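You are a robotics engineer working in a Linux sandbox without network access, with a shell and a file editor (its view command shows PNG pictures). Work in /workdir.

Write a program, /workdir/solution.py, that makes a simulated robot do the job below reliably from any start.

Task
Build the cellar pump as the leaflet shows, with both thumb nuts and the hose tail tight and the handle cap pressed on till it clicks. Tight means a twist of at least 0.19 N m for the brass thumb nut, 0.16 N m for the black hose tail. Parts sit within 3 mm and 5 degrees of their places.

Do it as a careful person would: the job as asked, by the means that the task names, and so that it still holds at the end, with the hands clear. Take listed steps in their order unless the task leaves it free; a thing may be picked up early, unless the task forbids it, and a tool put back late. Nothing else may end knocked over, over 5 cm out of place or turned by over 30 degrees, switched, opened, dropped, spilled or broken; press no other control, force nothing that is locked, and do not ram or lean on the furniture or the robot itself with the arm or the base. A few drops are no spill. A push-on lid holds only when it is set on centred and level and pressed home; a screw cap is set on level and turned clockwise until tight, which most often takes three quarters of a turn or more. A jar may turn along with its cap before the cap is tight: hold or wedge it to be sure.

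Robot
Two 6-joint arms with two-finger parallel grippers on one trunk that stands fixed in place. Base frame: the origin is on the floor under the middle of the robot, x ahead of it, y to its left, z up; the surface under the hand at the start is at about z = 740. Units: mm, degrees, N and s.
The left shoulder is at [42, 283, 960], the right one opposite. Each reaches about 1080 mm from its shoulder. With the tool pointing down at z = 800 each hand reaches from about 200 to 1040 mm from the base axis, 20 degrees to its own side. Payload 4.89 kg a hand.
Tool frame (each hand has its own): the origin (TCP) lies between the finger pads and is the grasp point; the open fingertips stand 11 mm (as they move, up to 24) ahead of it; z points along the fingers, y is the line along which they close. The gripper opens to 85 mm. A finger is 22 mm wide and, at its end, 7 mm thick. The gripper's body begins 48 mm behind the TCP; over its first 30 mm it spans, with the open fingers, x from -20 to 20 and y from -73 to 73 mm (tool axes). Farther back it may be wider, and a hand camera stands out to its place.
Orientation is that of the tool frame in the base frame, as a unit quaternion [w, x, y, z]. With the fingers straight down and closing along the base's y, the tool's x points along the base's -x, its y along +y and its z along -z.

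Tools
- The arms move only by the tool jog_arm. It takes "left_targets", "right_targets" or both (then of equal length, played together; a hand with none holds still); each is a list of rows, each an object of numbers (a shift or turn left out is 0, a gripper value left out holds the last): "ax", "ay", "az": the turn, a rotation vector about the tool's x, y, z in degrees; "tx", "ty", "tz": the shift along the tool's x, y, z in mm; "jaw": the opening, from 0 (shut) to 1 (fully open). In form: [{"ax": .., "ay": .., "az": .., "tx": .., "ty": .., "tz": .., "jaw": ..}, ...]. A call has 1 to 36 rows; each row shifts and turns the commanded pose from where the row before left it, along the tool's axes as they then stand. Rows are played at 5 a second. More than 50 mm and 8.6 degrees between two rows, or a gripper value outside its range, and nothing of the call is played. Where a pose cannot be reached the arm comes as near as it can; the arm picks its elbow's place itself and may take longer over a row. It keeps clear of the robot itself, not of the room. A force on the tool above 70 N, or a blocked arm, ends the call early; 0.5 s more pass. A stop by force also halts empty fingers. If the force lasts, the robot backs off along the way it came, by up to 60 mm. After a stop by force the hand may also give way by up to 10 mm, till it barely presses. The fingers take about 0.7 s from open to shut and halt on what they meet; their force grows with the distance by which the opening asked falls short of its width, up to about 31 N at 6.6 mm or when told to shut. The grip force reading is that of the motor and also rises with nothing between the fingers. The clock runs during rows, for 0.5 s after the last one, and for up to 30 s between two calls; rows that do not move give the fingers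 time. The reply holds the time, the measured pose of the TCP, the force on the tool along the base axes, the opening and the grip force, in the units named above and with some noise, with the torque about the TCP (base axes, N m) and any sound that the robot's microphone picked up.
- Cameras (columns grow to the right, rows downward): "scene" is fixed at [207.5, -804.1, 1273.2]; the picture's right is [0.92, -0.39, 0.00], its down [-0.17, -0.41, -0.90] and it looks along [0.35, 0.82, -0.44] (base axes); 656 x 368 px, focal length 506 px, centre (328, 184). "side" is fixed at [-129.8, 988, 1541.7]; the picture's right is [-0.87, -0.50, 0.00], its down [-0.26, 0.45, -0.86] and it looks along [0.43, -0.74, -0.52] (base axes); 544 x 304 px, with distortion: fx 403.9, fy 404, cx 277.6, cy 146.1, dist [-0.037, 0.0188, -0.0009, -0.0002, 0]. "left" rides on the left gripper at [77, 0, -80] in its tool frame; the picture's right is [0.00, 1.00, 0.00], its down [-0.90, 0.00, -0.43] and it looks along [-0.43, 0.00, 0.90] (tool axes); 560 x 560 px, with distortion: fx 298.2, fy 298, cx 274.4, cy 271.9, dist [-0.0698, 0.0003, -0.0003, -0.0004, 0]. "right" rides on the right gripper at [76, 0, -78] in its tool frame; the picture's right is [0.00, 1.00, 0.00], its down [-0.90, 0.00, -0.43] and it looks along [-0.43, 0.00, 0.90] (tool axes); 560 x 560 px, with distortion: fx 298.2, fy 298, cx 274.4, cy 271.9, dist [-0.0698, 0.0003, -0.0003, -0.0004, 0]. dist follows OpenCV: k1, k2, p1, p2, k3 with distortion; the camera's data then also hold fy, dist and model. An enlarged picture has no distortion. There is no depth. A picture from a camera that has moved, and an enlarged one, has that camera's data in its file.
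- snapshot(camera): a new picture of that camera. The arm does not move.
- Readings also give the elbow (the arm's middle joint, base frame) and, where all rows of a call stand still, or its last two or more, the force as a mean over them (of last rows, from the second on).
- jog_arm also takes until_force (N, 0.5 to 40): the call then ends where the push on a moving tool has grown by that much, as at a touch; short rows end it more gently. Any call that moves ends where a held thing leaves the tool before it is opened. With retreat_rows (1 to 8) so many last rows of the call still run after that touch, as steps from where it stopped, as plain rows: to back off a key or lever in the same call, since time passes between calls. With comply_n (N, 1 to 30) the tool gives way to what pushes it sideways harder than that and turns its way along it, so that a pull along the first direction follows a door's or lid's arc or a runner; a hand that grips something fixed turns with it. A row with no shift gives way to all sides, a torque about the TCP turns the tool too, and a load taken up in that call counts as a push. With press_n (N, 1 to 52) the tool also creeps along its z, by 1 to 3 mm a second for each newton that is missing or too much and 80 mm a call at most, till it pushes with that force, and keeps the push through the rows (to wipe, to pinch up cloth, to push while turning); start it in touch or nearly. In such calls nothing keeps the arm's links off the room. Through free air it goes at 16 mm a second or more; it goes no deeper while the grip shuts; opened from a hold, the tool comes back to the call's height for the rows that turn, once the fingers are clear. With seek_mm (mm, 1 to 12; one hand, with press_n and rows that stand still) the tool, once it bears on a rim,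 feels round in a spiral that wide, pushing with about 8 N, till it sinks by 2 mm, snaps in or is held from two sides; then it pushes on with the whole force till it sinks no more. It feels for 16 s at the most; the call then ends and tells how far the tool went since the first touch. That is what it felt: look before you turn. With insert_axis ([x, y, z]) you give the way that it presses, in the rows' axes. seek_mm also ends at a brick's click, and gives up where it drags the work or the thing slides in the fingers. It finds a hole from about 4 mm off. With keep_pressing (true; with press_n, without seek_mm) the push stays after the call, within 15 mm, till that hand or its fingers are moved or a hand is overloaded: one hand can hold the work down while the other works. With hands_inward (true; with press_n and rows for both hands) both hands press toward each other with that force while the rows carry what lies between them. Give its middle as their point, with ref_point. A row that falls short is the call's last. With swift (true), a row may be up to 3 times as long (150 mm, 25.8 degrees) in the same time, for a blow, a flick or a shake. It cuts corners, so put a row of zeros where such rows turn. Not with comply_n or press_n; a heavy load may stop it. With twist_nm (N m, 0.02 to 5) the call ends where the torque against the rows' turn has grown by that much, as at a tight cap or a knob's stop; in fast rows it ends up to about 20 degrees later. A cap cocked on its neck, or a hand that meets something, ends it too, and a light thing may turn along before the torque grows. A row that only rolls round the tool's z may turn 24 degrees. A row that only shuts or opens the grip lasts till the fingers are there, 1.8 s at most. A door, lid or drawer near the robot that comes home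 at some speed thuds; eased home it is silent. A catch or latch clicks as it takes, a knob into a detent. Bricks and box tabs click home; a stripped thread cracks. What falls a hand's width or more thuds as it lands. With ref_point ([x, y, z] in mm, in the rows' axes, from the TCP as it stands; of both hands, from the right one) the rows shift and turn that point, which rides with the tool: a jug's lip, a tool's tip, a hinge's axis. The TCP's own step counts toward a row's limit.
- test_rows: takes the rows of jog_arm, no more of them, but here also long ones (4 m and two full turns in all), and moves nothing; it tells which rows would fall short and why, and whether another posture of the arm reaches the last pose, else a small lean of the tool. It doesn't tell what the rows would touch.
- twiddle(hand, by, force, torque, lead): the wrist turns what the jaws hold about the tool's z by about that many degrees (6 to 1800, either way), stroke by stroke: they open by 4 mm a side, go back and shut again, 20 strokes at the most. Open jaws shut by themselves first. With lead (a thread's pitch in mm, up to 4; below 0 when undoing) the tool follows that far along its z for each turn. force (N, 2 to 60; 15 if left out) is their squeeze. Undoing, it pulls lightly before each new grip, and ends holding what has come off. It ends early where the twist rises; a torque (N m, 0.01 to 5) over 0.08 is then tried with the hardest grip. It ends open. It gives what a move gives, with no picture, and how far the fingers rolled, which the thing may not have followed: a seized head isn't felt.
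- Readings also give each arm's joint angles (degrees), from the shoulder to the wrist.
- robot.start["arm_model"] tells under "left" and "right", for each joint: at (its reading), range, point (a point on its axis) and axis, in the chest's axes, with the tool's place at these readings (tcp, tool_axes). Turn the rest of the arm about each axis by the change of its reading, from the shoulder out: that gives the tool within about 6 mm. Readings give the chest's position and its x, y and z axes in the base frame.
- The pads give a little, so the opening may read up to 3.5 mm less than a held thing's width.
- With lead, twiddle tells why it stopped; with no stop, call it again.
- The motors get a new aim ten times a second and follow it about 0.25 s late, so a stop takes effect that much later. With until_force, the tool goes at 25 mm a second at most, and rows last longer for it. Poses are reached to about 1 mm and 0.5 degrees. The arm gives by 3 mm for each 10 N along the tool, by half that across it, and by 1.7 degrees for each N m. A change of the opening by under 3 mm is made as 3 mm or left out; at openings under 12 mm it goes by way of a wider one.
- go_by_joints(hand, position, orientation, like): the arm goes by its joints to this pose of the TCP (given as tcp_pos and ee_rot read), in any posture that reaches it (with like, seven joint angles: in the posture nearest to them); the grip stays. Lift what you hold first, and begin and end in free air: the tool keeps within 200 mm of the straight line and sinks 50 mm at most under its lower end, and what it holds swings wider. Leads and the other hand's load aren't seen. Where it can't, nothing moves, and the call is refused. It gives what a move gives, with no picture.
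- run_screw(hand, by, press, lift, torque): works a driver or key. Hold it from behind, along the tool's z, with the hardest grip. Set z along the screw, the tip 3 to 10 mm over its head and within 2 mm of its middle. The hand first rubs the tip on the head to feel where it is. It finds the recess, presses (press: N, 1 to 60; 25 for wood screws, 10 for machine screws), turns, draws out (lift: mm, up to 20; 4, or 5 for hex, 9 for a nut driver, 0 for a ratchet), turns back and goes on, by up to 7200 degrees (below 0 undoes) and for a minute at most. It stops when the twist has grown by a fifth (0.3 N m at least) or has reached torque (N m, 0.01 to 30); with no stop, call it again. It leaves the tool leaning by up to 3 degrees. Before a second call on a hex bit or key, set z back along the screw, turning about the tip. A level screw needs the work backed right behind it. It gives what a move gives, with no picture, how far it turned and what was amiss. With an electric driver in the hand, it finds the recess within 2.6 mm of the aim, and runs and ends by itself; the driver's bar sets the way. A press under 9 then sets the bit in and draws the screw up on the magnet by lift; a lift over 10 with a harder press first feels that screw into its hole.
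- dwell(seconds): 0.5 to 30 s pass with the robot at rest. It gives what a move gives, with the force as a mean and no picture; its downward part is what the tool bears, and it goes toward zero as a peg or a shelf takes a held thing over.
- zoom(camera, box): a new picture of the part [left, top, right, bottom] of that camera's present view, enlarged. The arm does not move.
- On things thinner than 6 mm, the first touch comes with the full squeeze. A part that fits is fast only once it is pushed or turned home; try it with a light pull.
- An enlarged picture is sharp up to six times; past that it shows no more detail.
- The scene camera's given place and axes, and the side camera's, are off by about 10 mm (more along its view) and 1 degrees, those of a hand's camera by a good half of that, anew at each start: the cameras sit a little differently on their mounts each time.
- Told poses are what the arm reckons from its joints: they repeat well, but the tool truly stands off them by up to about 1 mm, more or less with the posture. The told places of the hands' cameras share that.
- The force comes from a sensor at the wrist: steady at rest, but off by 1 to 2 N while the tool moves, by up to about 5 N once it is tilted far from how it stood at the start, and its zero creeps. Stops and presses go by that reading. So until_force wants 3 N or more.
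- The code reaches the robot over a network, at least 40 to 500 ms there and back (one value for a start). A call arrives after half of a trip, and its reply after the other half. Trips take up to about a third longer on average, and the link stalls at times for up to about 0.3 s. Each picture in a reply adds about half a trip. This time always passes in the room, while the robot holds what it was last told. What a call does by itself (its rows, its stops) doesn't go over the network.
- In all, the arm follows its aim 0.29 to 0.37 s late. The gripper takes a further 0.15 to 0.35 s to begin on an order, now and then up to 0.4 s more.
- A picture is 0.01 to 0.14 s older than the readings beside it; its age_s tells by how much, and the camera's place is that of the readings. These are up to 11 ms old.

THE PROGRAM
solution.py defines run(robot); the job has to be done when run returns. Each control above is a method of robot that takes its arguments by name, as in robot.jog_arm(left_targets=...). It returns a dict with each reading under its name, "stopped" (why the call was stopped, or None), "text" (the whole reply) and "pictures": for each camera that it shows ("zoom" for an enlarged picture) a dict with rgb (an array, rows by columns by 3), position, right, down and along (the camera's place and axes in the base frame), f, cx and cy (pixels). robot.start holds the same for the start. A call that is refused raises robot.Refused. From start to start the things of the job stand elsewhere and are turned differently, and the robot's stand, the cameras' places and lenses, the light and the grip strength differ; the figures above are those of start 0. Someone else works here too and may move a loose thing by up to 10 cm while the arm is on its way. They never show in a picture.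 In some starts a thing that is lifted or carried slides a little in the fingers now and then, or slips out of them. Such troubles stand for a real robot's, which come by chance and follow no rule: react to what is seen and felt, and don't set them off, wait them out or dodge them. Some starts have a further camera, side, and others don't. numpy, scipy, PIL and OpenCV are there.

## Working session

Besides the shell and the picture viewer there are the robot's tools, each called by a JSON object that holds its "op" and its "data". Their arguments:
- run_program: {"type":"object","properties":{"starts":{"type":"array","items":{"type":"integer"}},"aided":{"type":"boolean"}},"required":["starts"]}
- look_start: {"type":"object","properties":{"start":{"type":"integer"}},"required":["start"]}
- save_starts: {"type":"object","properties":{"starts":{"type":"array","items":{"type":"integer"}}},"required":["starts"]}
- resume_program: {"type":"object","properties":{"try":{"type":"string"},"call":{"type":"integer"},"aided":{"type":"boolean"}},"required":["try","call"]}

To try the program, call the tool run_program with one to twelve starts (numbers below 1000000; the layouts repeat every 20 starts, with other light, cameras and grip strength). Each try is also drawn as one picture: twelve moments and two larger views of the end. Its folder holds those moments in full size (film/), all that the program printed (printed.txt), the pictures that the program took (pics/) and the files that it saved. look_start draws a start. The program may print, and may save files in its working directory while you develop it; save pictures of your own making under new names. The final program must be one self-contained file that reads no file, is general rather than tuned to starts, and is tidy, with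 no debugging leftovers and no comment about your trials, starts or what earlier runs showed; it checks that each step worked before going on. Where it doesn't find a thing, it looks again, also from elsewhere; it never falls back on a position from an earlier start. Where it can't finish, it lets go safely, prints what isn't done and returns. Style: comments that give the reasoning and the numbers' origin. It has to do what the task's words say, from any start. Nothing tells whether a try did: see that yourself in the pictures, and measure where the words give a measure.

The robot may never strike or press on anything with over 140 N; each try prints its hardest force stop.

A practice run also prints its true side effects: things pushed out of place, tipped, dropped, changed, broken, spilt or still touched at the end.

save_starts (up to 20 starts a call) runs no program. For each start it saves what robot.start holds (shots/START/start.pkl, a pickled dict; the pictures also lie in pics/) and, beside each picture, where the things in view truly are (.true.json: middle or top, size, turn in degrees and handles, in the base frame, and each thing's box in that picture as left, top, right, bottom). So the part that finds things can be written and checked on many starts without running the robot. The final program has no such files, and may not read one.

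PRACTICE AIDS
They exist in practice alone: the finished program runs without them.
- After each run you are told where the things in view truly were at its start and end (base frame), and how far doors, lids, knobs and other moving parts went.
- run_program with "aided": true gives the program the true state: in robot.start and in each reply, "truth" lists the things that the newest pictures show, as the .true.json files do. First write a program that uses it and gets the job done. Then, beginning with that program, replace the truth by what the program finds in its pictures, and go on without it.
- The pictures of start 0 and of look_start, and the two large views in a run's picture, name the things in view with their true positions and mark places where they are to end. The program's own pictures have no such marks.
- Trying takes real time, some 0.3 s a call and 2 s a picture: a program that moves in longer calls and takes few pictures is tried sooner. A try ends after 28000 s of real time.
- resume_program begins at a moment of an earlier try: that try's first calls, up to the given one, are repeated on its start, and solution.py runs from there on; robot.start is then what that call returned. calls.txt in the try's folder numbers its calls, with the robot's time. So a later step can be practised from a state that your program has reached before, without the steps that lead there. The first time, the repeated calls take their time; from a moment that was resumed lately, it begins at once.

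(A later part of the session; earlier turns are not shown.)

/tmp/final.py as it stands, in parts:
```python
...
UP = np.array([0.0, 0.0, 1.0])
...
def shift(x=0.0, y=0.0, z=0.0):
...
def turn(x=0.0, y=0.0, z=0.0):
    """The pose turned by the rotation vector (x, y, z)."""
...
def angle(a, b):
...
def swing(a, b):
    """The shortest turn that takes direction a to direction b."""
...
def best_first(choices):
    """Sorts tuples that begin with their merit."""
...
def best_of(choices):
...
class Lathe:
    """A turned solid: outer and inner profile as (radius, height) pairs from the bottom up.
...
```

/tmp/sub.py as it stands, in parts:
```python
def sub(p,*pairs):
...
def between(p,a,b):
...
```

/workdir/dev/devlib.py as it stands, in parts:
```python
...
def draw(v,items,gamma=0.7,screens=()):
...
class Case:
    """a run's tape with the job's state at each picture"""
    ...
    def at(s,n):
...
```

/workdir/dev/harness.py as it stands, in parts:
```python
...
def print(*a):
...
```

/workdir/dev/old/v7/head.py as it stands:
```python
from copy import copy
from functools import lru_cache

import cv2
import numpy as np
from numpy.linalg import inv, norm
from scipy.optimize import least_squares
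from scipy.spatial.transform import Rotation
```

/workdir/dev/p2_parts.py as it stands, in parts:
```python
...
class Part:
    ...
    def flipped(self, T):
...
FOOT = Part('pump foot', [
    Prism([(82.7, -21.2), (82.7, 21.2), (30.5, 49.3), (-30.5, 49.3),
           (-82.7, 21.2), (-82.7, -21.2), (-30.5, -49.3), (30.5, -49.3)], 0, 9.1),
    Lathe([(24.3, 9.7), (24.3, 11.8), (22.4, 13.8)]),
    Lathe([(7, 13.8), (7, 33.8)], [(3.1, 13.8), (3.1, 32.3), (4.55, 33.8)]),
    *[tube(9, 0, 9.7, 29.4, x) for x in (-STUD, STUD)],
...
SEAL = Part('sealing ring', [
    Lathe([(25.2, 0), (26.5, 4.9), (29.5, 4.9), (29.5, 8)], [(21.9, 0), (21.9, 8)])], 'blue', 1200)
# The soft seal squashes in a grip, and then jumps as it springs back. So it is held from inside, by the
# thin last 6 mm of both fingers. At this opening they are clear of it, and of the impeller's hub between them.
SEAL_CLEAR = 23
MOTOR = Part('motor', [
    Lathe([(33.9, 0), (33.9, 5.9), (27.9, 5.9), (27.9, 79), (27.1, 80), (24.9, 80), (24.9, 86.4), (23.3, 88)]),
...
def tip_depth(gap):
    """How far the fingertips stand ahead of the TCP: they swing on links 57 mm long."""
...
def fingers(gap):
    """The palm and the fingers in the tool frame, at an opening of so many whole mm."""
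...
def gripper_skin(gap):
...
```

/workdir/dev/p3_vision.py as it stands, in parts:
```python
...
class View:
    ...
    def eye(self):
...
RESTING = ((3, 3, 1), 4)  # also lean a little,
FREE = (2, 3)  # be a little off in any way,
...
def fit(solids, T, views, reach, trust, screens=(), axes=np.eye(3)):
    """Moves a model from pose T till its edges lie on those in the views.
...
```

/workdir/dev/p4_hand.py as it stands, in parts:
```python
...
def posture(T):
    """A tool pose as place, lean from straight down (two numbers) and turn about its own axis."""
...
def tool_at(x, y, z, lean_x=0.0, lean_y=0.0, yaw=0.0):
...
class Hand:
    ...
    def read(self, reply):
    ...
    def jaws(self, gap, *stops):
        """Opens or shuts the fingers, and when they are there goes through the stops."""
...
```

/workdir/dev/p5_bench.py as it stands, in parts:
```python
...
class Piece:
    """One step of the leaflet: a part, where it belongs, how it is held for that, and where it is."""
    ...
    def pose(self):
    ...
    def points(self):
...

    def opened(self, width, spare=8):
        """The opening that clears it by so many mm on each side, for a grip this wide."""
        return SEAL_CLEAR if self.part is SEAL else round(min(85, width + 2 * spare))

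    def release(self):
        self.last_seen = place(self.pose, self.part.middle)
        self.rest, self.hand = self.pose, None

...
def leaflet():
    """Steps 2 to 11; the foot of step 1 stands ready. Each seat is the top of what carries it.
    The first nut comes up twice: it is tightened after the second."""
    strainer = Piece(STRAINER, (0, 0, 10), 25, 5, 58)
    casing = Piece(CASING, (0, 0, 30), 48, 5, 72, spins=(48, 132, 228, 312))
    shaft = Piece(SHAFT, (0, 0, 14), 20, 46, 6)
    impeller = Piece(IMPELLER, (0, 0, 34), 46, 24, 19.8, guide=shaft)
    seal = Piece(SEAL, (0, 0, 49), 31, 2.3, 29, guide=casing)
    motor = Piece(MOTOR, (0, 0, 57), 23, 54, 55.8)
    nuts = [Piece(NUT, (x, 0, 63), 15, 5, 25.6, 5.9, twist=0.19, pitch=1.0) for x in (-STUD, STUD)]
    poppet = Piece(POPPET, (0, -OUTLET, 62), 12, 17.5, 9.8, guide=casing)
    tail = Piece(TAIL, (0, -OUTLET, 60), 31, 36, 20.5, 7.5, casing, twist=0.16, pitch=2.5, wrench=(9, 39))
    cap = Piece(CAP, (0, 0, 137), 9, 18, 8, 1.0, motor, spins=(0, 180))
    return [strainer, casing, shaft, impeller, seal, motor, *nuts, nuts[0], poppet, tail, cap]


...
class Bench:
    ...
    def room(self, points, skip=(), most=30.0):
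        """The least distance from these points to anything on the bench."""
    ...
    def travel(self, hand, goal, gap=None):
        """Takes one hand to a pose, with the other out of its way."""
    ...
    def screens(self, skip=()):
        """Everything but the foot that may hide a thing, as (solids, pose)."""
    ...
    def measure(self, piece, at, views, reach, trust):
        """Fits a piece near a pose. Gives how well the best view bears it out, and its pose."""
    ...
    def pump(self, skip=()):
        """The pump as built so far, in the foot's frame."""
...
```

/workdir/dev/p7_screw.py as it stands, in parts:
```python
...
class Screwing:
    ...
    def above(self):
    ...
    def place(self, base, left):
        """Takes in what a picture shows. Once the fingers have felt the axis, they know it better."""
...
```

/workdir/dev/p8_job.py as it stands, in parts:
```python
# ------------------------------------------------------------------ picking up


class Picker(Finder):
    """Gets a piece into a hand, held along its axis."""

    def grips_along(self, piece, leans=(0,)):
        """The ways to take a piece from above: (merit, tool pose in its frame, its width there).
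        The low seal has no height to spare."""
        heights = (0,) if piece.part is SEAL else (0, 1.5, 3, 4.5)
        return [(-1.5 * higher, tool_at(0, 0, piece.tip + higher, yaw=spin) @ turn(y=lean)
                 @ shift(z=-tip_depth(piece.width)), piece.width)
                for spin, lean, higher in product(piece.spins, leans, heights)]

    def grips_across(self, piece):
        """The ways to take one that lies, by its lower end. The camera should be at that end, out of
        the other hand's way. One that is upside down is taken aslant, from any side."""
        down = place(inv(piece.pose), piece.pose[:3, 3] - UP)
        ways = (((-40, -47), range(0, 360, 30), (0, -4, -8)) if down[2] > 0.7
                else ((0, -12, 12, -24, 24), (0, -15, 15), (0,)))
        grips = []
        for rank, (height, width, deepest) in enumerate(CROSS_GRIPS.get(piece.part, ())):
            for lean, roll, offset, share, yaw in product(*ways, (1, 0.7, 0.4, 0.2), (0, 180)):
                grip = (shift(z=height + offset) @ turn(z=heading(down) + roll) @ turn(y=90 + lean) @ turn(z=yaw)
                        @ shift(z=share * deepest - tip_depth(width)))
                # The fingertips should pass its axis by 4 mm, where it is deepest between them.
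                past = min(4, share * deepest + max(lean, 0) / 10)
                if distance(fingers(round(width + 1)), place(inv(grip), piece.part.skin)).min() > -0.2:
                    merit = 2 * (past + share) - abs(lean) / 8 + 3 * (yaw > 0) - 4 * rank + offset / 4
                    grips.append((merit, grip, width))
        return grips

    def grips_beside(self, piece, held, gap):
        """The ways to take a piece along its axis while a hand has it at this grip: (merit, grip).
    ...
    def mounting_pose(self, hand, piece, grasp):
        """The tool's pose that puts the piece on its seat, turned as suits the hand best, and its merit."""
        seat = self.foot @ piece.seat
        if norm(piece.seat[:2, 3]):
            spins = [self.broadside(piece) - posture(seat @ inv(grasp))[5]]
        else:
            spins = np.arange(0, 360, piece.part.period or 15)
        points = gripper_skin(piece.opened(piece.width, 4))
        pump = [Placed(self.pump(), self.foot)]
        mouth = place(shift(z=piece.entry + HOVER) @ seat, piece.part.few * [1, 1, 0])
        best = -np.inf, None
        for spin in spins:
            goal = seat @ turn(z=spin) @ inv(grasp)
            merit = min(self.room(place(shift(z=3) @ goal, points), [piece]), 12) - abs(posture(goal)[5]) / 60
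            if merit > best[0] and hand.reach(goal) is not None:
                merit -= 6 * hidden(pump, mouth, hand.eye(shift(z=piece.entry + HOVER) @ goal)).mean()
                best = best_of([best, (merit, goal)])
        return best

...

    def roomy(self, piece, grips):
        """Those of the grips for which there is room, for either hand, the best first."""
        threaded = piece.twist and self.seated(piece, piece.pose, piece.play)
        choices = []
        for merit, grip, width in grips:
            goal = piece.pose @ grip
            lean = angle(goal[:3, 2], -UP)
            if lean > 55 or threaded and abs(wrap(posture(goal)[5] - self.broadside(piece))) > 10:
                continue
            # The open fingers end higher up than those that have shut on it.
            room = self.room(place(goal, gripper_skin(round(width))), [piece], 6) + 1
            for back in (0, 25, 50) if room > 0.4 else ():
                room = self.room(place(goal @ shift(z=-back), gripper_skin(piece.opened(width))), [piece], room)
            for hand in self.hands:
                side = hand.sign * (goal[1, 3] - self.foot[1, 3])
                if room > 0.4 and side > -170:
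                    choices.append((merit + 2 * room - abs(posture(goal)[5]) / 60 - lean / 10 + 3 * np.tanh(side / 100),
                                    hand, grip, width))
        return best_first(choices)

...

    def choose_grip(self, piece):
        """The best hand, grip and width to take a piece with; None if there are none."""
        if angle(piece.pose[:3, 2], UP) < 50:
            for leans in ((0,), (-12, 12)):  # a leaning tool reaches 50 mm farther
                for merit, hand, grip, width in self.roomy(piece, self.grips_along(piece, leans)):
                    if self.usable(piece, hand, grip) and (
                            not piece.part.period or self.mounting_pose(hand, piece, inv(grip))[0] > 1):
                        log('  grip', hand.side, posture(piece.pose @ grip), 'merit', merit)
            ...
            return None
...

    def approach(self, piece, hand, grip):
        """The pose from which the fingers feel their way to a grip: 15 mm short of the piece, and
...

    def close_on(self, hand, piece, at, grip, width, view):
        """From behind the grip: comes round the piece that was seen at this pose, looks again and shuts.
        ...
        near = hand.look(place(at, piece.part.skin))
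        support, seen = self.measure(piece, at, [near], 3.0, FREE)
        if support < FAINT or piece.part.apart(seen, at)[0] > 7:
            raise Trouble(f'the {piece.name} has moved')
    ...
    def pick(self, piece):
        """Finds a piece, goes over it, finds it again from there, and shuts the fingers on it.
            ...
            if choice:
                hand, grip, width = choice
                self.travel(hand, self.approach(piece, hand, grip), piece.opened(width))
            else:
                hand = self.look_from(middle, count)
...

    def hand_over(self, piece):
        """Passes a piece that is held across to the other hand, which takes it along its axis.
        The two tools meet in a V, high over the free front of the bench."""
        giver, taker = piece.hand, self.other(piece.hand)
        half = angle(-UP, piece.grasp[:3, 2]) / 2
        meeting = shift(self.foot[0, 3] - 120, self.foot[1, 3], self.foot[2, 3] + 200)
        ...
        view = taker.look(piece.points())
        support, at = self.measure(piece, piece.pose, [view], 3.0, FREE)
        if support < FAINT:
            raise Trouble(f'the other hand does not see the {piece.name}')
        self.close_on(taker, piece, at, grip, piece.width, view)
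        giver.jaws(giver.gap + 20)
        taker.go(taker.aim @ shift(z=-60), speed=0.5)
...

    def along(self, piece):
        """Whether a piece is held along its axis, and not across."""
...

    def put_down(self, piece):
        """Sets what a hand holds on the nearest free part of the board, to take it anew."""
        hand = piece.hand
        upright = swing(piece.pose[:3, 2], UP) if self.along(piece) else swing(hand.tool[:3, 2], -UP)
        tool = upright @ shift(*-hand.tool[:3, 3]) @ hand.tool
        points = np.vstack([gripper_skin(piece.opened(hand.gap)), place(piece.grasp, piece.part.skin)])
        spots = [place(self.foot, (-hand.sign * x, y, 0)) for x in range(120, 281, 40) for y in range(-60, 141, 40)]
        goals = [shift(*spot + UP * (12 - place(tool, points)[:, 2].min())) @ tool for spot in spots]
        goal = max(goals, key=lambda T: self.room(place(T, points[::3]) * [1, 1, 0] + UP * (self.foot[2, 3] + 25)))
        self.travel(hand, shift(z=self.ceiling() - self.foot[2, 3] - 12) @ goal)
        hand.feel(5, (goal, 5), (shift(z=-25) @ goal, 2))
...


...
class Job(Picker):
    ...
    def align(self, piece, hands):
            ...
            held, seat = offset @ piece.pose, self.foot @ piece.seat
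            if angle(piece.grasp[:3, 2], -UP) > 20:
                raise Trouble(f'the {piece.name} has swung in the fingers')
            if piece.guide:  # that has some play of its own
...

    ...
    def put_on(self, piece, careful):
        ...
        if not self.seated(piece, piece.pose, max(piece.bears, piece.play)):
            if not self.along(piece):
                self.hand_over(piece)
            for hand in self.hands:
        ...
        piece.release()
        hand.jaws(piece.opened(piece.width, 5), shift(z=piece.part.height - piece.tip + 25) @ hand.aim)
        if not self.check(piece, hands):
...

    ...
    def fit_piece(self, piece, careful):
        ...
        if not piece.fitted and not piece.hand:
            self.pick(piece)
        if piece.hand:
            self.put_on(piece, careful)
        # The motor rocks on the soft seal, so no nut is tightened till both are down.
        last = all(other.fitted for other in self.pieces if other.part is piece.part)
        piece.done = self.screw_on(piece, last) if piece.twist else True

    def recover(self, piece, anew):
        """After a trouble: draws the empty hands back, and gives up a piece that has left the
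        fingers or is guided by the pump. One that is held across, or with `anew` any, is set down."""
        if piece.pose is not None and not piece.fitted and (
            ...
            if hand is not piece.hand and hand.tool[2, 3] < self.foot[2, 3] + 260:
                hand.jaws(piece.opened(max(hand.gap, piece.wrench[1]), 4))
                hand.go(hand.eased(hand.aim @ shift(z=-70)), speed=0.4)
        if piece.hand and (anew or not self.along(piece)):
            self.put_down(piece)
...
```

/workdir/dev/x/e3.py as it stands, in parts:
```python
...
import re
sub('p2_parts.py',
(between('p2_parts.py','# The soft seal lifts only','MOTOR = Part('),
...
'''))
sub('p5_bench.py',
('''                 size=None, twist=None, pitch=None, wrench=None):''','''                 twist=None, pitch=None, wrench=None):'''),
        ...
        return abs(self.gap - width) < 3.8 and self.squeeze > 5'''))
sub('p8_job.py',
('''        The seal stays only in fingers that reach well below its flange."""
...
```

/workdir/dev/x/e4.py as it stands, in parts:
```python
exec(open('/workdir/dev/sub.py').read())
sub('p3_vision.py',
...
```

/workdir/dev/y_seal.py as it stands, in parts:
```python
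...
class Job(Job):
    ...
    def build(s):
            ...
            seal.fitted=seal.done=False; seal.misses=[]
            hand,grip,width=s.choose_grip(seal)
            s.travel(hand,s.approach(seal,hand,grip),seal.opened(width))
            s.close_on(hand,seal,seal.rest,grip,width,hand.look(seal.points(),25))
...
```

View /tmp/v.png

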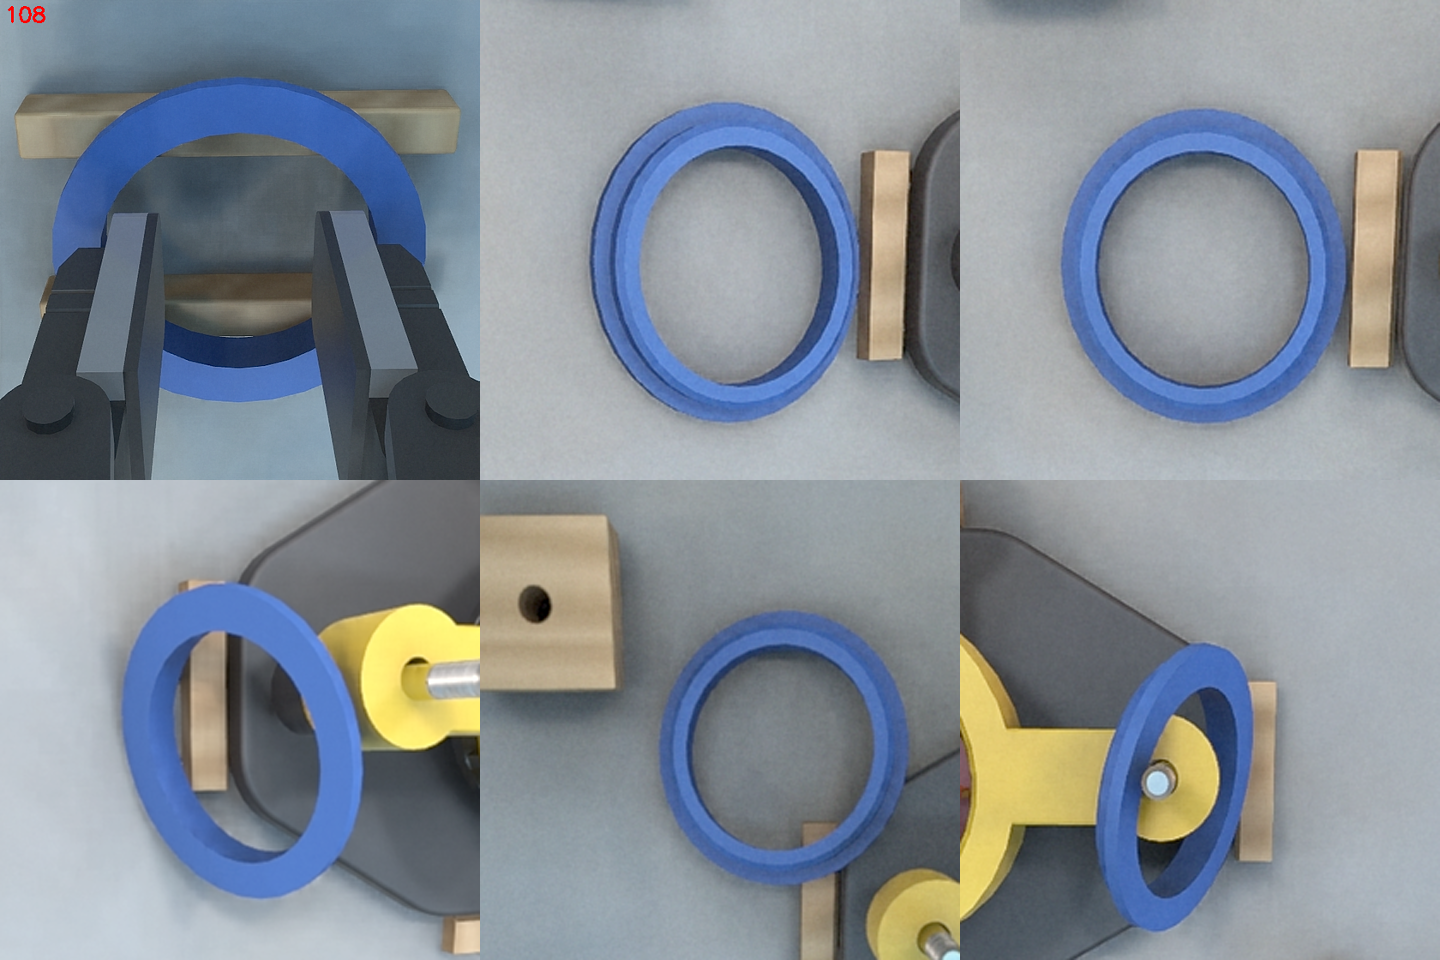

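```bash
cd /workdir/dev; cat > /tmp/v2.py <<'EOF'
exec(open('/workdir/dev/devlib.py').read())
_l=log
def log(*a): pass
c=Case('038_start67'); job,hand,v=c.at(108); seal=job.steps[4]; at=seal.rest
print((inv(job.foot)@at)[:3,3], c.t[108][2]['pictures']['zoom'].get('age_s'), [ (n,c.t[n][0],c.t[n][2].get('left_tcp_pos'),c.t[n][2].get('stopped')) for n in (105,106,107,108,109)])
ims=[]
for reach in (3,2,1.2):
    s,T=job.measure(seal,at,[v],reach,FREE); print(reach,s,(inv(job.foot)@T)[:3,3],angle(T[:3,2],UP))
    if reach==3: ims.append(draw(v,[(SEAL.solids,T)],screens=job.screens([seal])))
ims.append(draw(v,[(SEAL.solids,at)],screens=job.screens([seal])))
cv2.imwrite('/tmp/v.png',np.hstack(ims))
EOF
python3 /tmp/v2.py
```

```text
[-150.05  133.23    7.65] 0.024 [(105, 'jog_arm', [742.5, 204.7, 874.6], None), (106, 'zoom', None, None), (107, 'jog_arm', [742.9, 205.6, 794.4], None), (108, 'zoom', None, None), (109, 'jog_arm', [742.7, 201.5, 791.5], None)]
3 0.4844933519978708 [-150.87  133.15    4.01] 9.256915274580152
2 0.8337831200264454 [-149.62  133.34    7.97] 0.2055440861090616
1.2 0.8350024747678323 [-149.62  133.34    7.96] 0.20458401210207006
```

View /tmp/v.png

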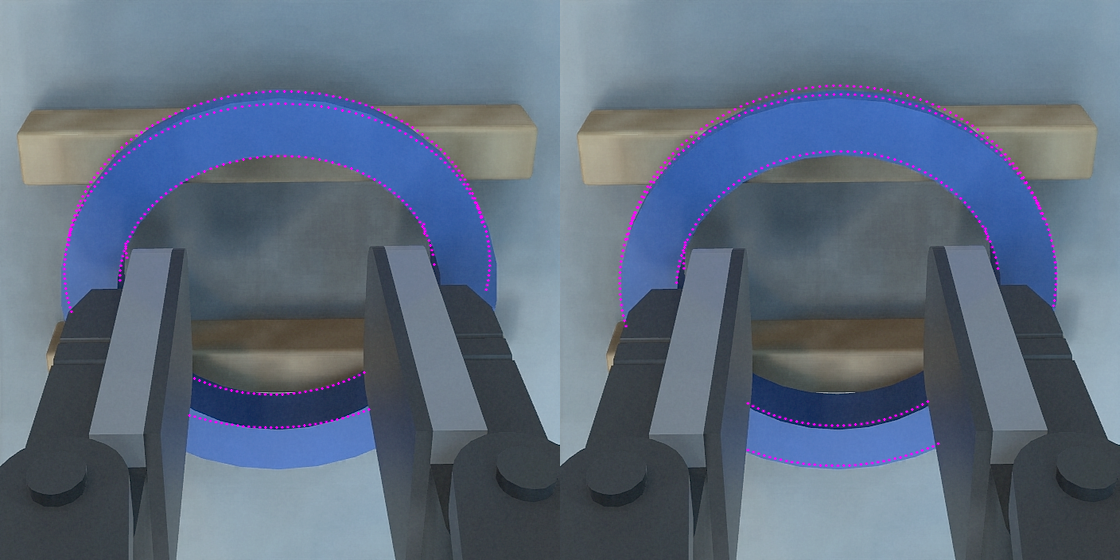

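```bash
cd /workdir/dev; cat > /tmp/v3.py <<'EOF'
exec(open('/workdir/dev/devlib.py').read())
def log(*a): pass
V=[]
for r,ns in (('038_start66',(144,146,148,160)),('038_start63',(144,146,148)),('038_start61',(172,174,188)),('038_start60',(201,203)),('038_start69',(185,187)),('038_start65',(160,162))):
    c=Case(r)
    for n in ns:
        job,hand,v=c.at(n); seal=job.steps[4]; T=seal.rest.copy()
        if r[-2:] in('66','63','61') and T[2,2]>0: T=SEAL.flipped(T)
        V.append((r[-2:],v,T,job.screens([seal])+[(FOOT.solids,job.foot)],job.foot))
def test(outer,inner=[(21.9,0),(21.9,8)]):
    S=[Lathe(outer,inner)]; out=[]
    for r,v,T,sc,F in V:
        b=[]
        for T0 in (T,SEAL.flipped(T)):
            T1,s=fit(S,T0,[v],2.0,RESTING,sc); b.append(s[0])
            if T0 is T: z=(inv(F)@T1@shift(z=4))[2,3]
        out.append((*b,z))
    out=np.array(out); print(outer,'\n',out[:,0],'\n',out[:,0]-out[:,1],'\n',out[:7,2])
test([(25.2,0),(26.5,4.9),(29.5,4.9),(29.5,8)])
for a,h,r in ((24.7,1.8,26.5),(24.7,1.2,26),(24.5,2.5,26.6),(24.9,1.5,26.8)):
    test([(a,0),(r,h),(r,4.9),(29.5,4.9),(29.5,8)])
test([(24.7,0),(24.7,4.9),(29.5,4.9),(29.5,8)])
test([(24.7,0),(26.5,4.9),(29.5,4.9),(29.5,8)])
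EOF
python3 /tmp/v3.py
```

```text
[(25.2, 0), (26.5, 4.9), (29.5, 4.9), (29.5, 8)] 
 [0.8  0.79 0.76 0.64 0.82 0.83 0.8  0.67 0.74 0.14 0.79 0.81 0.19 0.76 0.79 0.82] 
 [ 0.24  0.24  0.28 -0.    0.25  0.25  0.24  0.2   0.2   0.05  0.48  0.51 -0.02  0.47  0.46  0.49] 
 [1.99 2.68 2.48 2.52 2.15 2.4  2.47]
[(24.7, 0), (26.5, 1.8), (26.5, 4.9), (29.5, 4.9), (29.5, 8)] 
 [0.72 0.72 0.71 0.62 0.74 0.75 0.73 0.59 0.66 0.11 0.73 0.81 0.18 0.69 0.79 0.82] 
 [ 0.16  0.18  0.22 -0.02  0.17  0.17  0.17  0.12  0.11  0.02  0.41  0.52 -0.02  0.36  0.46  0.61] 
 [2.75 3.61 3.25 3.68 2.81 3.17 3.17]
[(24.7, 0), (26, 1.2), (26, 4.9), (29.5, 4.9), (29.5, 8)] 
 [0.71 0.71 0.71 0.63 0.72 0.74 0.72 0.56 0.62 0.12 0.75 0.8  0.18 0.7  0.79 0.82] 
 [ 0.15  0.17  0.22 -0.02  0.15  0.16  0.16  0.08  0.08  0.03  0.48  0.43 -0.04  0.41  0.51  0.62] 
 [2.65 3.56 3.49 3.87 2.69 3.07 3.34]
[(24.5, 0), (26.6, 2.5), (26.6, 4.9), (29.5, 4.9), (29.5, 8)] 
 [0.66 0.66 0.65 0.57 0.67 0.69 0.65 0.52 0.61 0.11 0.7  0.81 0.19 0.66 0.79 0.82] 
 [ 0.1   0.12  0.16 -0.07  0.1   0.11  0.09  0.04  0.06  0.02  0.41  0.54  0.03  0.38  0.47  0.61] 
 [2.77 3.6  3.31 3.75 2.75 3.11 3.08]
[(24.9, 0), (26.8, 1.5), (26.8, 4.9), (29.5, 4.9), (29.5, 8)] 
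 [0.71 0.71 0.7  0.65 0.74 0.75 0.72 0.59 0.7  0.1  0.75 0.79 0.18 0.71 0.79 0.82] 
 [ 0.15  0.17  0.22  0.01  0.17  0.17  0.16  0.12  0.15  0.01  0.44  0.5  -0.01  0.39  0.45  0.54] 
 [2.43 3.17 2.79 3.07 2.54 2.8  2.86]
[(24.7, 0), (24.7, 4.9), (29.5, 4.9), (29.5, 8)] 
 [0.78 0.79 0.78 0.76 0.8  0.82 0.79 0.65 0.72 0.13 0.78 0.81 0.19 0.74 0.79 0.82] 
 [ 0.23  0.25  0.3   0.12  0.23  0.24  0.22  0.17  0.17  0.04  0.46  0.4  -0.01  0.44  0.44  0.5 ] 
 [2.8  3.63 3.39 3.75 2.79 3.16 3.3 ]
[(24.7, 0), (26.5, 4.9), (29.5, 4.9), (29.5, 8)] 
 [0.8  0.8  0.78 0.64 0.82 0.83 0.79 0.63 0.71 0.13 0.78 0.81 0.19 0.74 0.79 0.82] 
 [ 0.24  0.26  0.29  0.    0.26  0.25  0.23  0.16  0.16  0.04  0.49  0.51 -0.    0.45  0.48  0.59] 
 [2.73 3.6  3.39 3.78 2.81 3.19 3.25]
```

```bash
cd /workdir/dev; python3 - <<'EOF'
s=open('/tmp/v3.py').read(); s=s[:s.index('test([(25.2,0)')]
s+='''
for a,b,h in ((24.4,24.4,4.9),(24.6,24.6,4.9),(24.6,25,4.9),(24.6,25.4,4.9),(24.6,24.6,4.5),(24.6,24.6,5.3)):
    test([(a,0),(b,h),(29.5,h),(29.5,8)])
'''
exec(s)
EOF
sed -n 1,140p mock.py
```

```text
[(24.4, 0), (24.4, 4.9), (29.5, 4.9), (29.5, 8)] 
 [0.68 0.69 0.67 0.64 0.69 0.7  0.68 0.57 0.63 0.12 0.76 0.81 0.19 0.72 0.79 0.82] 
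 [ 0.13  0.15  0.18 -0.    0.12  0.12  0.11  0.1   0.09  0.03  0.44  0.41 -0.    0.42  0.43  0.55] 
 [2.86 3.65 3.39 3.81 2.78 3.07 3.15]
[(24.6, 0), (24.6, 4.9), (29.5, 4.9), (29.5, 8)] 
 [0.75 0.76 0.74 0.73 0.76 0.78 0.75 0.6  0.68 0.12 0.77 0.81 0.19 0.74 0.79 0.82] 
 [0.19 0.21 0.26 0.08 0.19 0.2  0.18 0.13 0.13 0.03 0.45 0.4  0.   0.44 0.44 0.51] 
 [2.87 3.72 3.5  3.93 2.84 3.21 3.3 ]
[(24.6, 0), (25, 4.9), (29.5, 4.9), (29.5, 8)] 
 [0.77 0.78 0.75 0.71 0.79 0.8  0.77 0.6  0.67 0.13 0.77 0.81 0.19 0.74 0.79 0.82] 
 [0.22 0.23 0.26 0.07 0.22 0.22 0.2  0.13 0.13 0.04 0.46 0.41 0.   0.44 0.44 0.57] 
 [2.92 3.78 3.55 4.47 2.94 3.28 3.44]
[(24.6, 0), (25.4, 4.9), (29.5, 4.9), (29.5, 8)] 
 [0.78 0.79 0.75 0.72 0.79 0.8  0.77 0.62 0.68 0.13 0.77 0.81 0.19 0.73 0.79 0.82] 
 [0.22 0.25 0.26 0.08 0.22 0.22 0.21 0.14 0.14 0.04 0.46 0.41 0.02 0.44 0.45 0.57] 
 [3.02 3.8  3.51 3.56 2.97 3.28 3.46]
[(24.6, 0), (24.6, 4.5), (29.5, 4.5), (29.5, 8)] 
 [0.72 0.73 0.71 0.71 0.73 0.75 0.71 0.57 0.67 0.12 0.69 0.8  0.2  0.66 0.78 0.8 ] 
 [ 0.16  0.18  0.22  0.07  0.17  0.17  0.15  0.16  0.13  0.04  0.42  0.41 -0.    0.36  0.42  0.5 ] 
 [2.78 3.6  3.34 3.98 2.75 3.09 3.19]
[(24.6, 0), (24.6, 5.3), (29.5, 5.3), (29.5, 8)] 
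 [0.76 0.76 0.76 0.73 0.78 0.8  0.77 0.61 0.68 0.12 0.74 0.77 0.17 0.72 0.79 0.82] 
 [ 0.2   0.23  0.28  0.09  0.21  0.23  0.2   0.14  0.13  0.03  0.44  0.39 -0.03  0.46  0.44  0.5 ] 
 [2.97 3.92 3.66 4.08 2.98 3.42 3.51]
"""dev only: runs the program on a kinematic stand-in with perfect vision; checks planning, clearances and time. mock.py layouts [v] [drop=NAME] [move=NAME]"""
exec(open('/workdir/dev/devlib.py').read())
import json
V='v' in sys.argv[2:]
OPT=dict(a.split('=') for a in sys.argv[2:] if '=' in a)
def log(*a):
    if V and not str(a[0]).strip().startswith(('measure','survey','calib')): print(f'{R.t:.0f}',*[round(float(x),2) if isinstance(x,(float,np.floating)) else x for x in a])
class Robot:
    class Refused(Exception): pass
    def __init__(s,k):
        s.rng=np.random.default_rng(k+int(OPT.get('seed',0))*100); s.start=load(f'/workdir/shots/{k}/start.pkl'); s.t=0; s.calls=0; s.warn={}
        th=[]
        for f in glob.glob(f'/workdir/shots/{k}/pics/*.true.json'):
            x=json.load(open(f)); x=x['things'] if isinstance(x,dict) else x
            th+=[t for t in x if not any(t['name']==u['name'] and t['centre']==u['centre'] for u in th)]
        f=[t for t in th if t['name']=='pump foot'][0]
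        s.w=Finder(s); s.w.foot=shift(*f['centre'][:2],752)@turn(z=f['yaw'])
        for p in s.w.pieces:
            t=[t for t in th if t['name']==NAMES[p.name]][0]; th.remove(t); c=np.array(t['centre'])
            loc=place(inv(s.w.foot),c); out=s.w.foot[:3,:3]@unit((loc-np.clip(loc,[-310,-80,-99],[310,160,99]))+1e-6)
            if t['tilt']>50:
                for _ in range(50):
                    T=shift(*c)@turn(z=-95 if p.part is POPPET else s.rng.uniform(0,360))@turn(y=t['tilt'])@shift(*-p.part.middle)
                    if s.w.room(place(T,p.part.skin))>-1.5: break
            else: T=shift(*c)@turn(*t['tilt']*unit(np.cross(UP,out)))@turn(z=t['yaw'])@shift(0,23.5*(p.part is CASING),-t['size'][2]/2)
            p.rest=T
        s.h={h.side:h for h in s.w.hands}; s.events=dict(OPT); s.carried=0
    def note(s,what,v):
        if v<s.warn.get(what,(99,))[0]: s.warn[what]=(round(float(v),1),round(s.t))
    def reply(s,stopped=None,text=''):
        r={'stopped':stopped,'text':text,'heard':text[7:],'t':s.t,'pictures':{}}
        for n,h in s.h.items():
            q=Rotation.from_matrix(h.tool[:3,:3]).as_quat()
            r.update({f'{n}_tcp_pos':h.tool[:3,3].copy(),f'{n}_ee_rot':[q[3],*q[:3]],f'{n}_joint angles':h.joints,f'{n}_ft_force':[0,0,0],f'{n}_ft_torque':[0,0,0.3*bool(s.w.held(h) and s.w.held(h).twist and s.on_axis(s.w.held(h)) is not None and s.on_axis(s.w.held(h))<1e-3 and getattr(s,'bound',None) is s.w.held(h))],f'{n}_finger_gap':h.gap,f'{n}_gripper_force':20*bool(s.w.held(h))})
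        return r
    def on_axis(s,p): 
        for q in s.w.pieces:
            d=(p.pose-s.w.foot@q.seat)[:3,3]
            if q.part is p.part and norm(d[:2])<2: return d[2]
    def jaw(s,h,g):
        p=s.w.held(h)
        q=s.w.steps[4]; G=inv(h.tool)@q.pose
        if not p and h.gap<25<g and norm(G[:2,3])<4 and G[2,2]<-0.9 and -1<G[2,3]-tip_depth(25)<6:
            if q.hand: q.rest=q.pose
            q.grasp=G; q.hand=h; q.inside=True; h.gap=g; return
        if p and getattr(p,'inside',False) and g>25: h.gap=g; return
        if p and (g>h.gap+1 or getattr(p,'inside',False)):
            p.inside=False; h.gap=g
            p.rest=p.pose; p.hand=None; z=s.on_axis(p)
            if z is not None and not p.twist and p.part is not CAP and z<12: p.rest=shift(z=-z)@p.rest
            p=None
        if g<h.gap and not p:
            best=(g,None)
            for q in s.w.pieces:
                pts=place(inv(h.tool),q.points()); tip=tip_depth(30)
                pts=pts[(abs(pts[:,0])<11)&(pts[:,2]<tip)&(pts[:,2]>tip-38)&(abs(pts[:,1])<h.gap/2)]
                if len(pts) and np.ptp(pts[:,1])>best[0]: best=(np.ptp(pts[:,1]),q)
            w,q=best
            if q: q.grasp=inv(h.tool)@q.pose; q.hand=h; g=w
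        elif p: g=h.gap
        h.gap=g
    def fall(s,p,at):
        for _ in range(200):
            spot=at+np.r_[s.rng.normal(0,40,2),0]
            poses=[T for T in s.w.resting(p.part,spot,True) if {'1':abs(T[2,2])<0.4,'2':T[2,2]<-0.99,'3':0.3<T[2,2]<0.4,'4':-0.4<T[2,2]<-0.2}[OPT['lie']]] if OPT.get('lie') else s.w.resting(p.part,spot,False)[:1]
            T=poses[s.rng.integers(len(poses))]; p.hand=None; p.rest=None
            if s.w.room(place(T,p.part.skin))>-1.5: break
        p.rest=T
    def jog_arm(s,left_targets=(),right_targets=(),swift=False,until_force=None,twist_nm=None,press_n=None,seek_mm=None,insert_axis=None,keep_pressing=None):
        s.calls+=1; s.t+=0.65; n=max(len(left_targets),len(right_targets)); assert 1<=n<=36,n
        for i in range(n):
            s.t+=0.2
            for side,rows in (('left',left_targets),('right',right_targets)):
                if not rows: continue
                h=s.h[side]; row=rows[i]; st=np.array([row.get(k,0.) for k in ROW_KEYS]); m=3 if swift else 1
                if norm(st[:3])>50*m or norm(st[3:])>(24 if norm(st[:5])<1e-6 and not swift else 8.6*m)+1e-6: raise s.Refused(f'row too long {st}')
                if until_force: s.t+=max(0,norm(st[:3])/25-0.2)
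                if list(row)==['jaw']: s.t+=0.6
                T=h.tool@shift(*st[:3])@turn(*st[3:]); q=h.solve(T,h.joints); assert q is not None
                h.joints=q; p=s.w.held(h); z0=p and s.on_axis(p); old=h.tool; h.tool=T
                if p and p.twist and z0 is not None and z0<p.bears+.01 and abs(st[5])>1:
                    z=max(0,z0-st[5]*p.pitch/360); P=old@p.grasp; p.grasp=inv(T)@shift(z=z-z0)@P
                    if z==0: s.bound=p
                    if z==0 and twist_nm: return s.reply('the torque grew')
                elif p and until_force and s.on_axis(p) is not None and s.on_axis(p)<p.bears:
                    h.tool=shift(z=p.bears-s.on_axis(p))@T; return s.reply('force')
                elif p and until_force and s.w.room(p.points())<-0.5 and s.on_axis(p) is None: return s.reply('force')
                if press_n and p and p.part is CAP and press_n>20: h.tool=shift(z=-s.on_axis(p))@T; return s.reply(None,'heard: snap')
                if until_force and h.gap==0 and T[2,2]>-0.8 and place(T,(11,0,tip_depth(0)))[2]<897: return s.reply('force')
                if until_force and h.gap==0 and T[2,3]<752+ON_BUSH: h.tool=shift(z=752+ON_BUSH-T[2,3])@T; return s.reply('force')
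                if 'jaw' in row: assert 0<=row['jaw']<=1; s.jaw(h,85*row['jaw'])
                p=s.w.held(h)
                if p and p.name.endswith(s.events.get('drop','-')) and norm(st[:2])>20:
                    del s.events['drop']; s.fall(p,p.pose[:3,3]); p.inside=False
                    if p.part is not SEAL: h.gap=0; return s.reply('left the tool')
                    p=None
                if norm(st)>0 and h.gap>0 or p:
                    g=place(h.tool,gripper_skin(round(h.gap))[::2]); near=[q for q in s.w.pieces if norm(place(q.pose,q.part.middle)-h.tool[:3,3])<70 and abs(place(inv(h.tool),place(q.pose,q.part.middle))[1])<8]
                    s.note('grip'+('F' if norm(st[:3])>12 else ''),s.w.room(g,near))
                    if p and norm(st[:2])>8 and p.points()[:,2].min()>790: s.note('load',s.w.room(p.points()))
                    o=s.w.other(h); s.note('hands',distance(fingers(round(o.gap))+WRIST,place(inv(o.tool),g)).min())
                    s.note('bones/10',norm(h.bones(h.joints)[:20,None]-o.bones(o.joints)[:20],axis=2).min()/10)
        return s.reply()
    def zoom(s,camera,box):
        s.t+=0.4; h=s.h[camera]; C=h.tool@h.mount; assert 0<=box[0]<box[2]<=560 and 0<=box[1]<box[3]<=560,box
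        return {'pictures':{'zoom':dict(rgb=np.zeros((56,56,3),np.uint8),position=C[:3,3],right=C[:3,0],down=C[:3,1],along=C[:3,2],f=20,cx=28,cy=28)}}
def truths(solids):
    out=[p.pose for p in R.w.pieces if p.part.solids is solids]
    return out or [R.w.foot]
View.evenness=lambda *a: 1.0
def fit(solids,T,views,reach,trust,screens=(),axes=None):
    R.t+=0.12; P=min(truths(solids),key=lambda P:norm((P-T)[:3,3]))
    ok=norm((P-T)[:3,3])<15 and angle(P[:3,2],T[:3,2])<30
    return (shift(*R.rng.normal(0,.1,3))@P if ok else T),[0.7 if ok else 0.1]*len(views)
def search(part,sketches,spots,poses,free=None):
    spots=np.array(spots)
    if len(spots): poses(spots[0])
    taken=[p.rest for p in JOB.standing()]
    return [P for P in truths(part.solids) if len(spots) and norm((spots-place(P,part.middle))[:,:2],axis=1).min()<35 and (len(sketches)==1 or all(norm((P-Q)[:3,3])>3 for Q in taken))]
class Sketch:
    def __init__(s,view,hand): s.view=view
    def slide(s,part,T,reach): return 1,T
    def news(s,*a): return s
    def coloured(s,*a): return np.array([1.])
    def area(s,c,p,r): return 70*(norm(p-place(R.w.foot,ARROW))<10)
_J=Job
class Job(_J):
    def __init__(s,r):
        global JOB; JOB=s; _J.__init__(s,r); s.times=[]
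    def step(s,p):
        if p.name.endswith(R.events.get('move','-')) and p.rest is not None:
            del R.events['move']; q=R.w.pieces[s.pieces.index(p)]; R.fall(q,q.rest[:3,3]+[float(OPT.get('dx',30)),30,0])
        t=R.t; _J.step(s,p); s.times.append(round(R.t-t))
for k in map(int,sys.argv[1].split(',')):
    R=Robot(k); t0=time.process_time(); print('== layout',k); run(R)
    print('   t',round(R.t),JOB.times,'calls',R.calls,'cpu',round(time.process_time()-t0),R.warn,[float(round(R.on_axis(p),1)) if R.on_axis(p) is not None else None for p in R.w.pieces],flush=True)
```

```bash
cd /workdir/dev; cat > x/e5.py <<'EOF'
exec(open('/workdir/dev/sub.py').read())
sub('p2_parts.py',
("Lathe([(25.2, 0), (26.5, 4.9), (29.5, 4.9), (29.5, 8)], [(21.9, 0), (21.9, 8)])], 'blue', 1200)","Lathe([(24.8, 0), (24.8, 5), (29.5, 5), (29.5, 8)], [(21.9, 0), (21.9, 8)])], 'blue', 1200)"),
(between('p2_parts.py',"# The soft seal squashes","MOTOR = Part"),""))
sub('p5_bench.py',
(between('p5_bench.py',"    def opened(","    def release"),'''    def opened(self, width, tight=False):
        """The opening that clears it by 8 mm on each side of a grip this wide, or by 4 where room is
        tight. The seal is held from inside; on the pump the impeller's hub is between the fingers."""
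        if self.part is SEAL:
            return 23 if tight else 17
        return round(min(85, width + (8 if tight else 16)))

    def slant(self):
        """The degrees by which it is held off the way it goes on, with the tool straight over it."""
        return angle(self.grasp[:3, 2], -UP)

'''),
("    seal = Piece(SEAL, (0, 0, 49), 31, 2.3, 29, guide=casing)\n",
"""    # The soft seal would squash in a grip, and jump as it springs back. So it is held from inside, by
    # the thin last 6 mm of the fingers, opened 5 mm past where their corners touch it.
    seal = Piece(SEAL, (0, 0, 49), 31, 2.3, 29, guide=casing)
"""))
sub('p8_job.py',
('''        """The ways to take a piece from above: (merit, tool pose in its frame, its width there).
        The low seal has no height to spare."""
''','''        """The ways to take a piece from above: (merit, tool pose in its frame, its width there).
        The low seal has no height to spare."""
'''),
('''    def grips_across(self, piece):''','''    def grips_within(self, piece, leans):
        """The ways to take the seal from whichever face is up. A leaning tool has only a corner of
        each pad in the bore, which is then wider for them; the camera is on the high side."""
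        face = np.eye(4) if piece.pose[2, 2] > 0 else SEAL.flipped(np.eye(4))
        grips = []
        for spin, lean in product(np.arange(0, 360, 7.5), leans):
            corner, share = np.copysign(11, lean), abs(lean) / 45
            width = piece.width + 4.5 * share
            grips.append((0.0, face @ tool_at(0, 0, piece.tip, yaw=spin) @ shift(x=(share - 1) * corner)
                          @ turn(y=lean) @ shift(x=corner, z=-tip_depth(width)), width))
        return grips

    def grips_across(self, piece):'''),
("points = gripper_skin(piece.opened(piece.width, 4))","points = gripper_skin(piece.opened(piece.width, tight=True))"),
('''    def roomy(self, piece, grips):
        """Those of the grips for which there is room, for either hand, the best first."""
''','''    def roomy(self, piece, grips, tight):
        """Those of the grips for which there is room, the best first: (merit, hand, grip, width, the
        opening on the way there)."""
'''),
('''            goal = piece.pose @ grip
            lean = angle(goal[:3, 2], -UP)
''','''            goal, gap = piece.pose @ grip, piece.opened(width, tight)
            lean = angle(goal[:3, 2], -UP)
'''),
("gripper_skin(piece.opened(width))), [piece], room)","gripper_skin(gap)), [piece], room)"),
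("                                    hand, grip, width))","                                    hand, grip, width, gap))"),
(between('p8_job.py',"    def choose_grip(","    def approach("),'''    def choose_grip(self, piece, tight=False):
        """The best hand, grip, width and opening to take a piece with; None if there are none."""
        if piece.part is SEAL or angle(piece.pose[:3, 2], UP) < 50:
            stages = [(0,), (-12, 12)]  # a leaning tool reaches 50 mm farther
            if piece.part is SEAL:  # taken aslant by its underside, it can be handed over
                stages = [*stages, (28,), (43,)][::1 if piece.pose[2, 2] > 0 else -1]
            for leans in stages:
                grips = (self.grips_within if piece.part is SEAL else self.grips_along)(piece, leans)
                for merit, hand, grip, *openings in self.roomy(piece, grips, tight):
                    if self.usable(piece, hand, grip) and (
                            not piece.part.period or self.mounting_pose(hand, piece, inv(grip))[0] > 1):
                        log('  grip', hand.side, posture(piece.pose @ grip), 'merit', merit, leans, openings)
                        return hand, grip, *openings
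        else:
            # One that lies should leave the other hand room; if it does not, it is still taken to a freer place.
            usable = (choice for choice in self.roomy(piece, self.grips_across(piece), tight)
                      if self.usable(piece, *choice[1:3]))
            choices = [(merit + best_of([(-20,), *self.grips_beside(piece, grip, width)])[0], hand, grip, width, gap)
                       for merit, hand, grip, width, gap in islice(usable, 20)]
            log('  grip across', [(round(c[0], 1), c[1].side, posture(piece.pose @ c[2]), c[3:]) for c in best_first(choices)[:1]], 'of', len(choices))
            if choices:
                return best_of(choices)[1:]
        return None if tight else self.choose_grip(piece, tight=True)

'''),
("        support, seen = self.measure(piece, at, [near], 3.0, FREE)\n","        support, seen = self.measure_near(piece, at, near)\n"),
("        support, at = self.measure(piece, piece.pose, [view], 3.0, FREE)\n","        support, at = self.measure_near(piece, piece.pose, view)\n"),
("    def close_on(self,",'''    def measure_near(self, piece, at, view):
        """Fits a piece to a close view, in which a wide search may settle on the rim next to the right one."""
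        return best_of(self.measure(piece, at, [view], reach, FREE) for reach in (1.5, 3.0))

    def close_on(self,'''),
('''                hand, grip, width = choice
                self.travel(hand, self.approach(piece, hand, grip), piece.opened(width))
''','''                hand, grip, width, gap = choice
                self.travel(hand, self.approach(piece, hand, grip), gap)
'''),
('''        """Passes a piece that is held across to the other hand, which takes it along its axis.
''','''        """Passes a piece that is held across or from below to the other hand, which takes it from above.
'''),
("half = angle(-UP, piece.grasp[:3, 2]) / 2","half = piece.slant() / 2"),
("giver.jaws(giver.gap + 20)","giver.jaws(piece.opened(giver.gap + 4))"),
(between('p8_job.py',"    def along(","    def put_down("),""),
("swing(piece.pose[:3, 2], UP) if self.along(piece) else","swing(piece.pose[:3, 2], UP) if piece.slant() < ACROSS else"),
('''        tool = upright @ shift(*-hand.tool[:3, 3]) @ hand.tool
''','''        tool = upright @ shift(*-hand.tool[:3, 3]) @ hand.tool
'''),
('''        goals = [shift(*spot + UP * (12 - place(tool, points)[:, 2].min())) @ tool for spot in spots]
        goal = max(goals, key=lambda T: self.room(place(T, points[::3]) * [1, 1, 0] + UP * (self.foot[2, 3] + 25)))
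''','''        goals = [shift(*spot + UP * (12 - place(tool, points)[:, 2].min())) @ turn(z=spin) @ tool
                 for spin, spot in product((0, -90, 90), spots)]
        goals.sort(key=lambda T: -self.room(place(T, points[::3]) * [1, 1, 0] + UP * (self.foot[2, 3] + 25)))
        goal = next((T for T in goals if hand.reach(T) is not None), goals[0])
'''),
("            if angle(piece.grasp[:3, 2], -UP) > 20:\n","            if piece.slant() > ASLANT:\n"),
("            if not self.along(piece):\n                self.hand_over(piece)","            if piece.slant() > ACROSS:\n                self.hand_over(piece)"),
("piece.opened(piece.width, 5)","piece.opened(piece.width, tight=True)"),
('''            self.pick(piece)
        if piece.hand:
''','''            self.pick(piece)
            if piece.hand and ASLANT < piece.slant() < ACROSS:
                self.put_down(piece)
                self.pick(piece)
        if piece.hand:
'''),
("piece.opened(max(hand.gap, piece.wrench[1]), 4)","piece.opened(max(hand.gap, piece.wrench[1]), tight=True)"),
("fingers or is guided by the pump. One that is held across, or with `anew` any, is set down.","fingers or is guided by the pump. One that is held aslant, or with `anew` any, is set down."),
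("if piece.hand and (anew or not self.along(piece)):","if piece.hand and (anew or piece.slant() > ASLANT):"),
('''# ------------------------------------------------------------------ picking up

''','''# ------------------------------------------------------------------ picking up

# Held more than the first of these many degrees off its axis, a piece is set down and taken anew;
# more than the second, it is passed to the other hand.
ASLANT, ACROSS = 20, 50

'''))
sub('mock.py',("norm(G[:2,3])<4 and G[2,2]<-0.9 and -1<G[2,3]-tip_depth(25)<6","abs(G[1,3])<3 and norm(place(G,SEAL.middle)-UP*tip_depth(25))<14"))
sub('y_seal.py',("hand,grip,width=s.choose_grip(seal)","hand,grip,width,gap=s.choose_grip(seal)"),("seal.opened(width))","gap)"))
EOF
python3 x/e5.py; grep -n "SEAL_CLEAR\|along(" p*.py; for l in 1 2 3 4; do python3 mock.py 3 drop=sealing\ ring lie=$l seed=$l 2>&1 | tail -4; done
```

```text
p8_job.py:11:    def grips_along(self, piece, leans=(0,)):
p8_job.py:54:                 for merit, grip, width in self.grips_along(piece)]
== layout 3
With the sealing ring: the sealing ring is not seen in the fingers.
The pump is built.
   t 785 [34, 27, 28, 27, 92, 26, 128, 151, 41, 23, 116, 25] calls 210 cpu 22 {'grip': (0.8, 258), 'bones/10': (25.6, 603), 'gripF': (13.8, 297), 'load': (23.4, 675), 'hands': (11.4, 663)} [0.0, 0.0, 0.0, 0.0, 0.0, 0.0, -0.0, 0.0, 0.0, 0.0, 0.0]
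== layout 3
With the sealing ring: the sealing ring is not seen in the fingers.
The pump is built.
   t 783 [34, 27, 28, 28, 89, 24, 127, 151, 41, 23, 119, 25] calls 213 cpu 21 {'grip': (1.6, 197), 'bones/10': (25.6, 555), 'gripF': (17.0, 571), 'load': (23.3, 673), 'hands': (5.5, 249)} [0.0, 0.0, 0.0, 0.0, 0.0, 0.0, -0.0, 0.0, 0.0, 0.0, 0.0]
== layout 3
With the sealing ring: the sealing ring is not seen in the fingers.
The pump is built.
   t 783 [34, 27, 28, 27, 91, 26, 123, 153, 41, 23, 116, 25] calls 210 cpu 23 {'grip': (0.7, 258), 'bones/10': (25.6, 556), 'gripF': (14.0, 296), 'load': (23.3, 673), 'hands': (10.4, 660)} [0.0, 0.0, 0.0, 0.0, 0.0, 0.0, 0.0, 0.0, 0.0, 0.0, 0.0]
== layout 3
With the sealing ring: the sealing ring is not seen in the fingers.
The pump is built.
   t 775 [34, 28, 28, 27, 84, 24, 123, 150, 41, 23, 117, 28] calls 211 cpu 20 {'grip': (1.3, 196), 'bones/10': (25.6, 546), 'gripF': (13.6, 98), 'load': (23.4, 662), 'hands': (5.3, 244)} [0.0, 0.0, 0.0, 0.0, 0.0, 0.0, 0.0, 0.0, 0.0, 0.0, 0.0]
```

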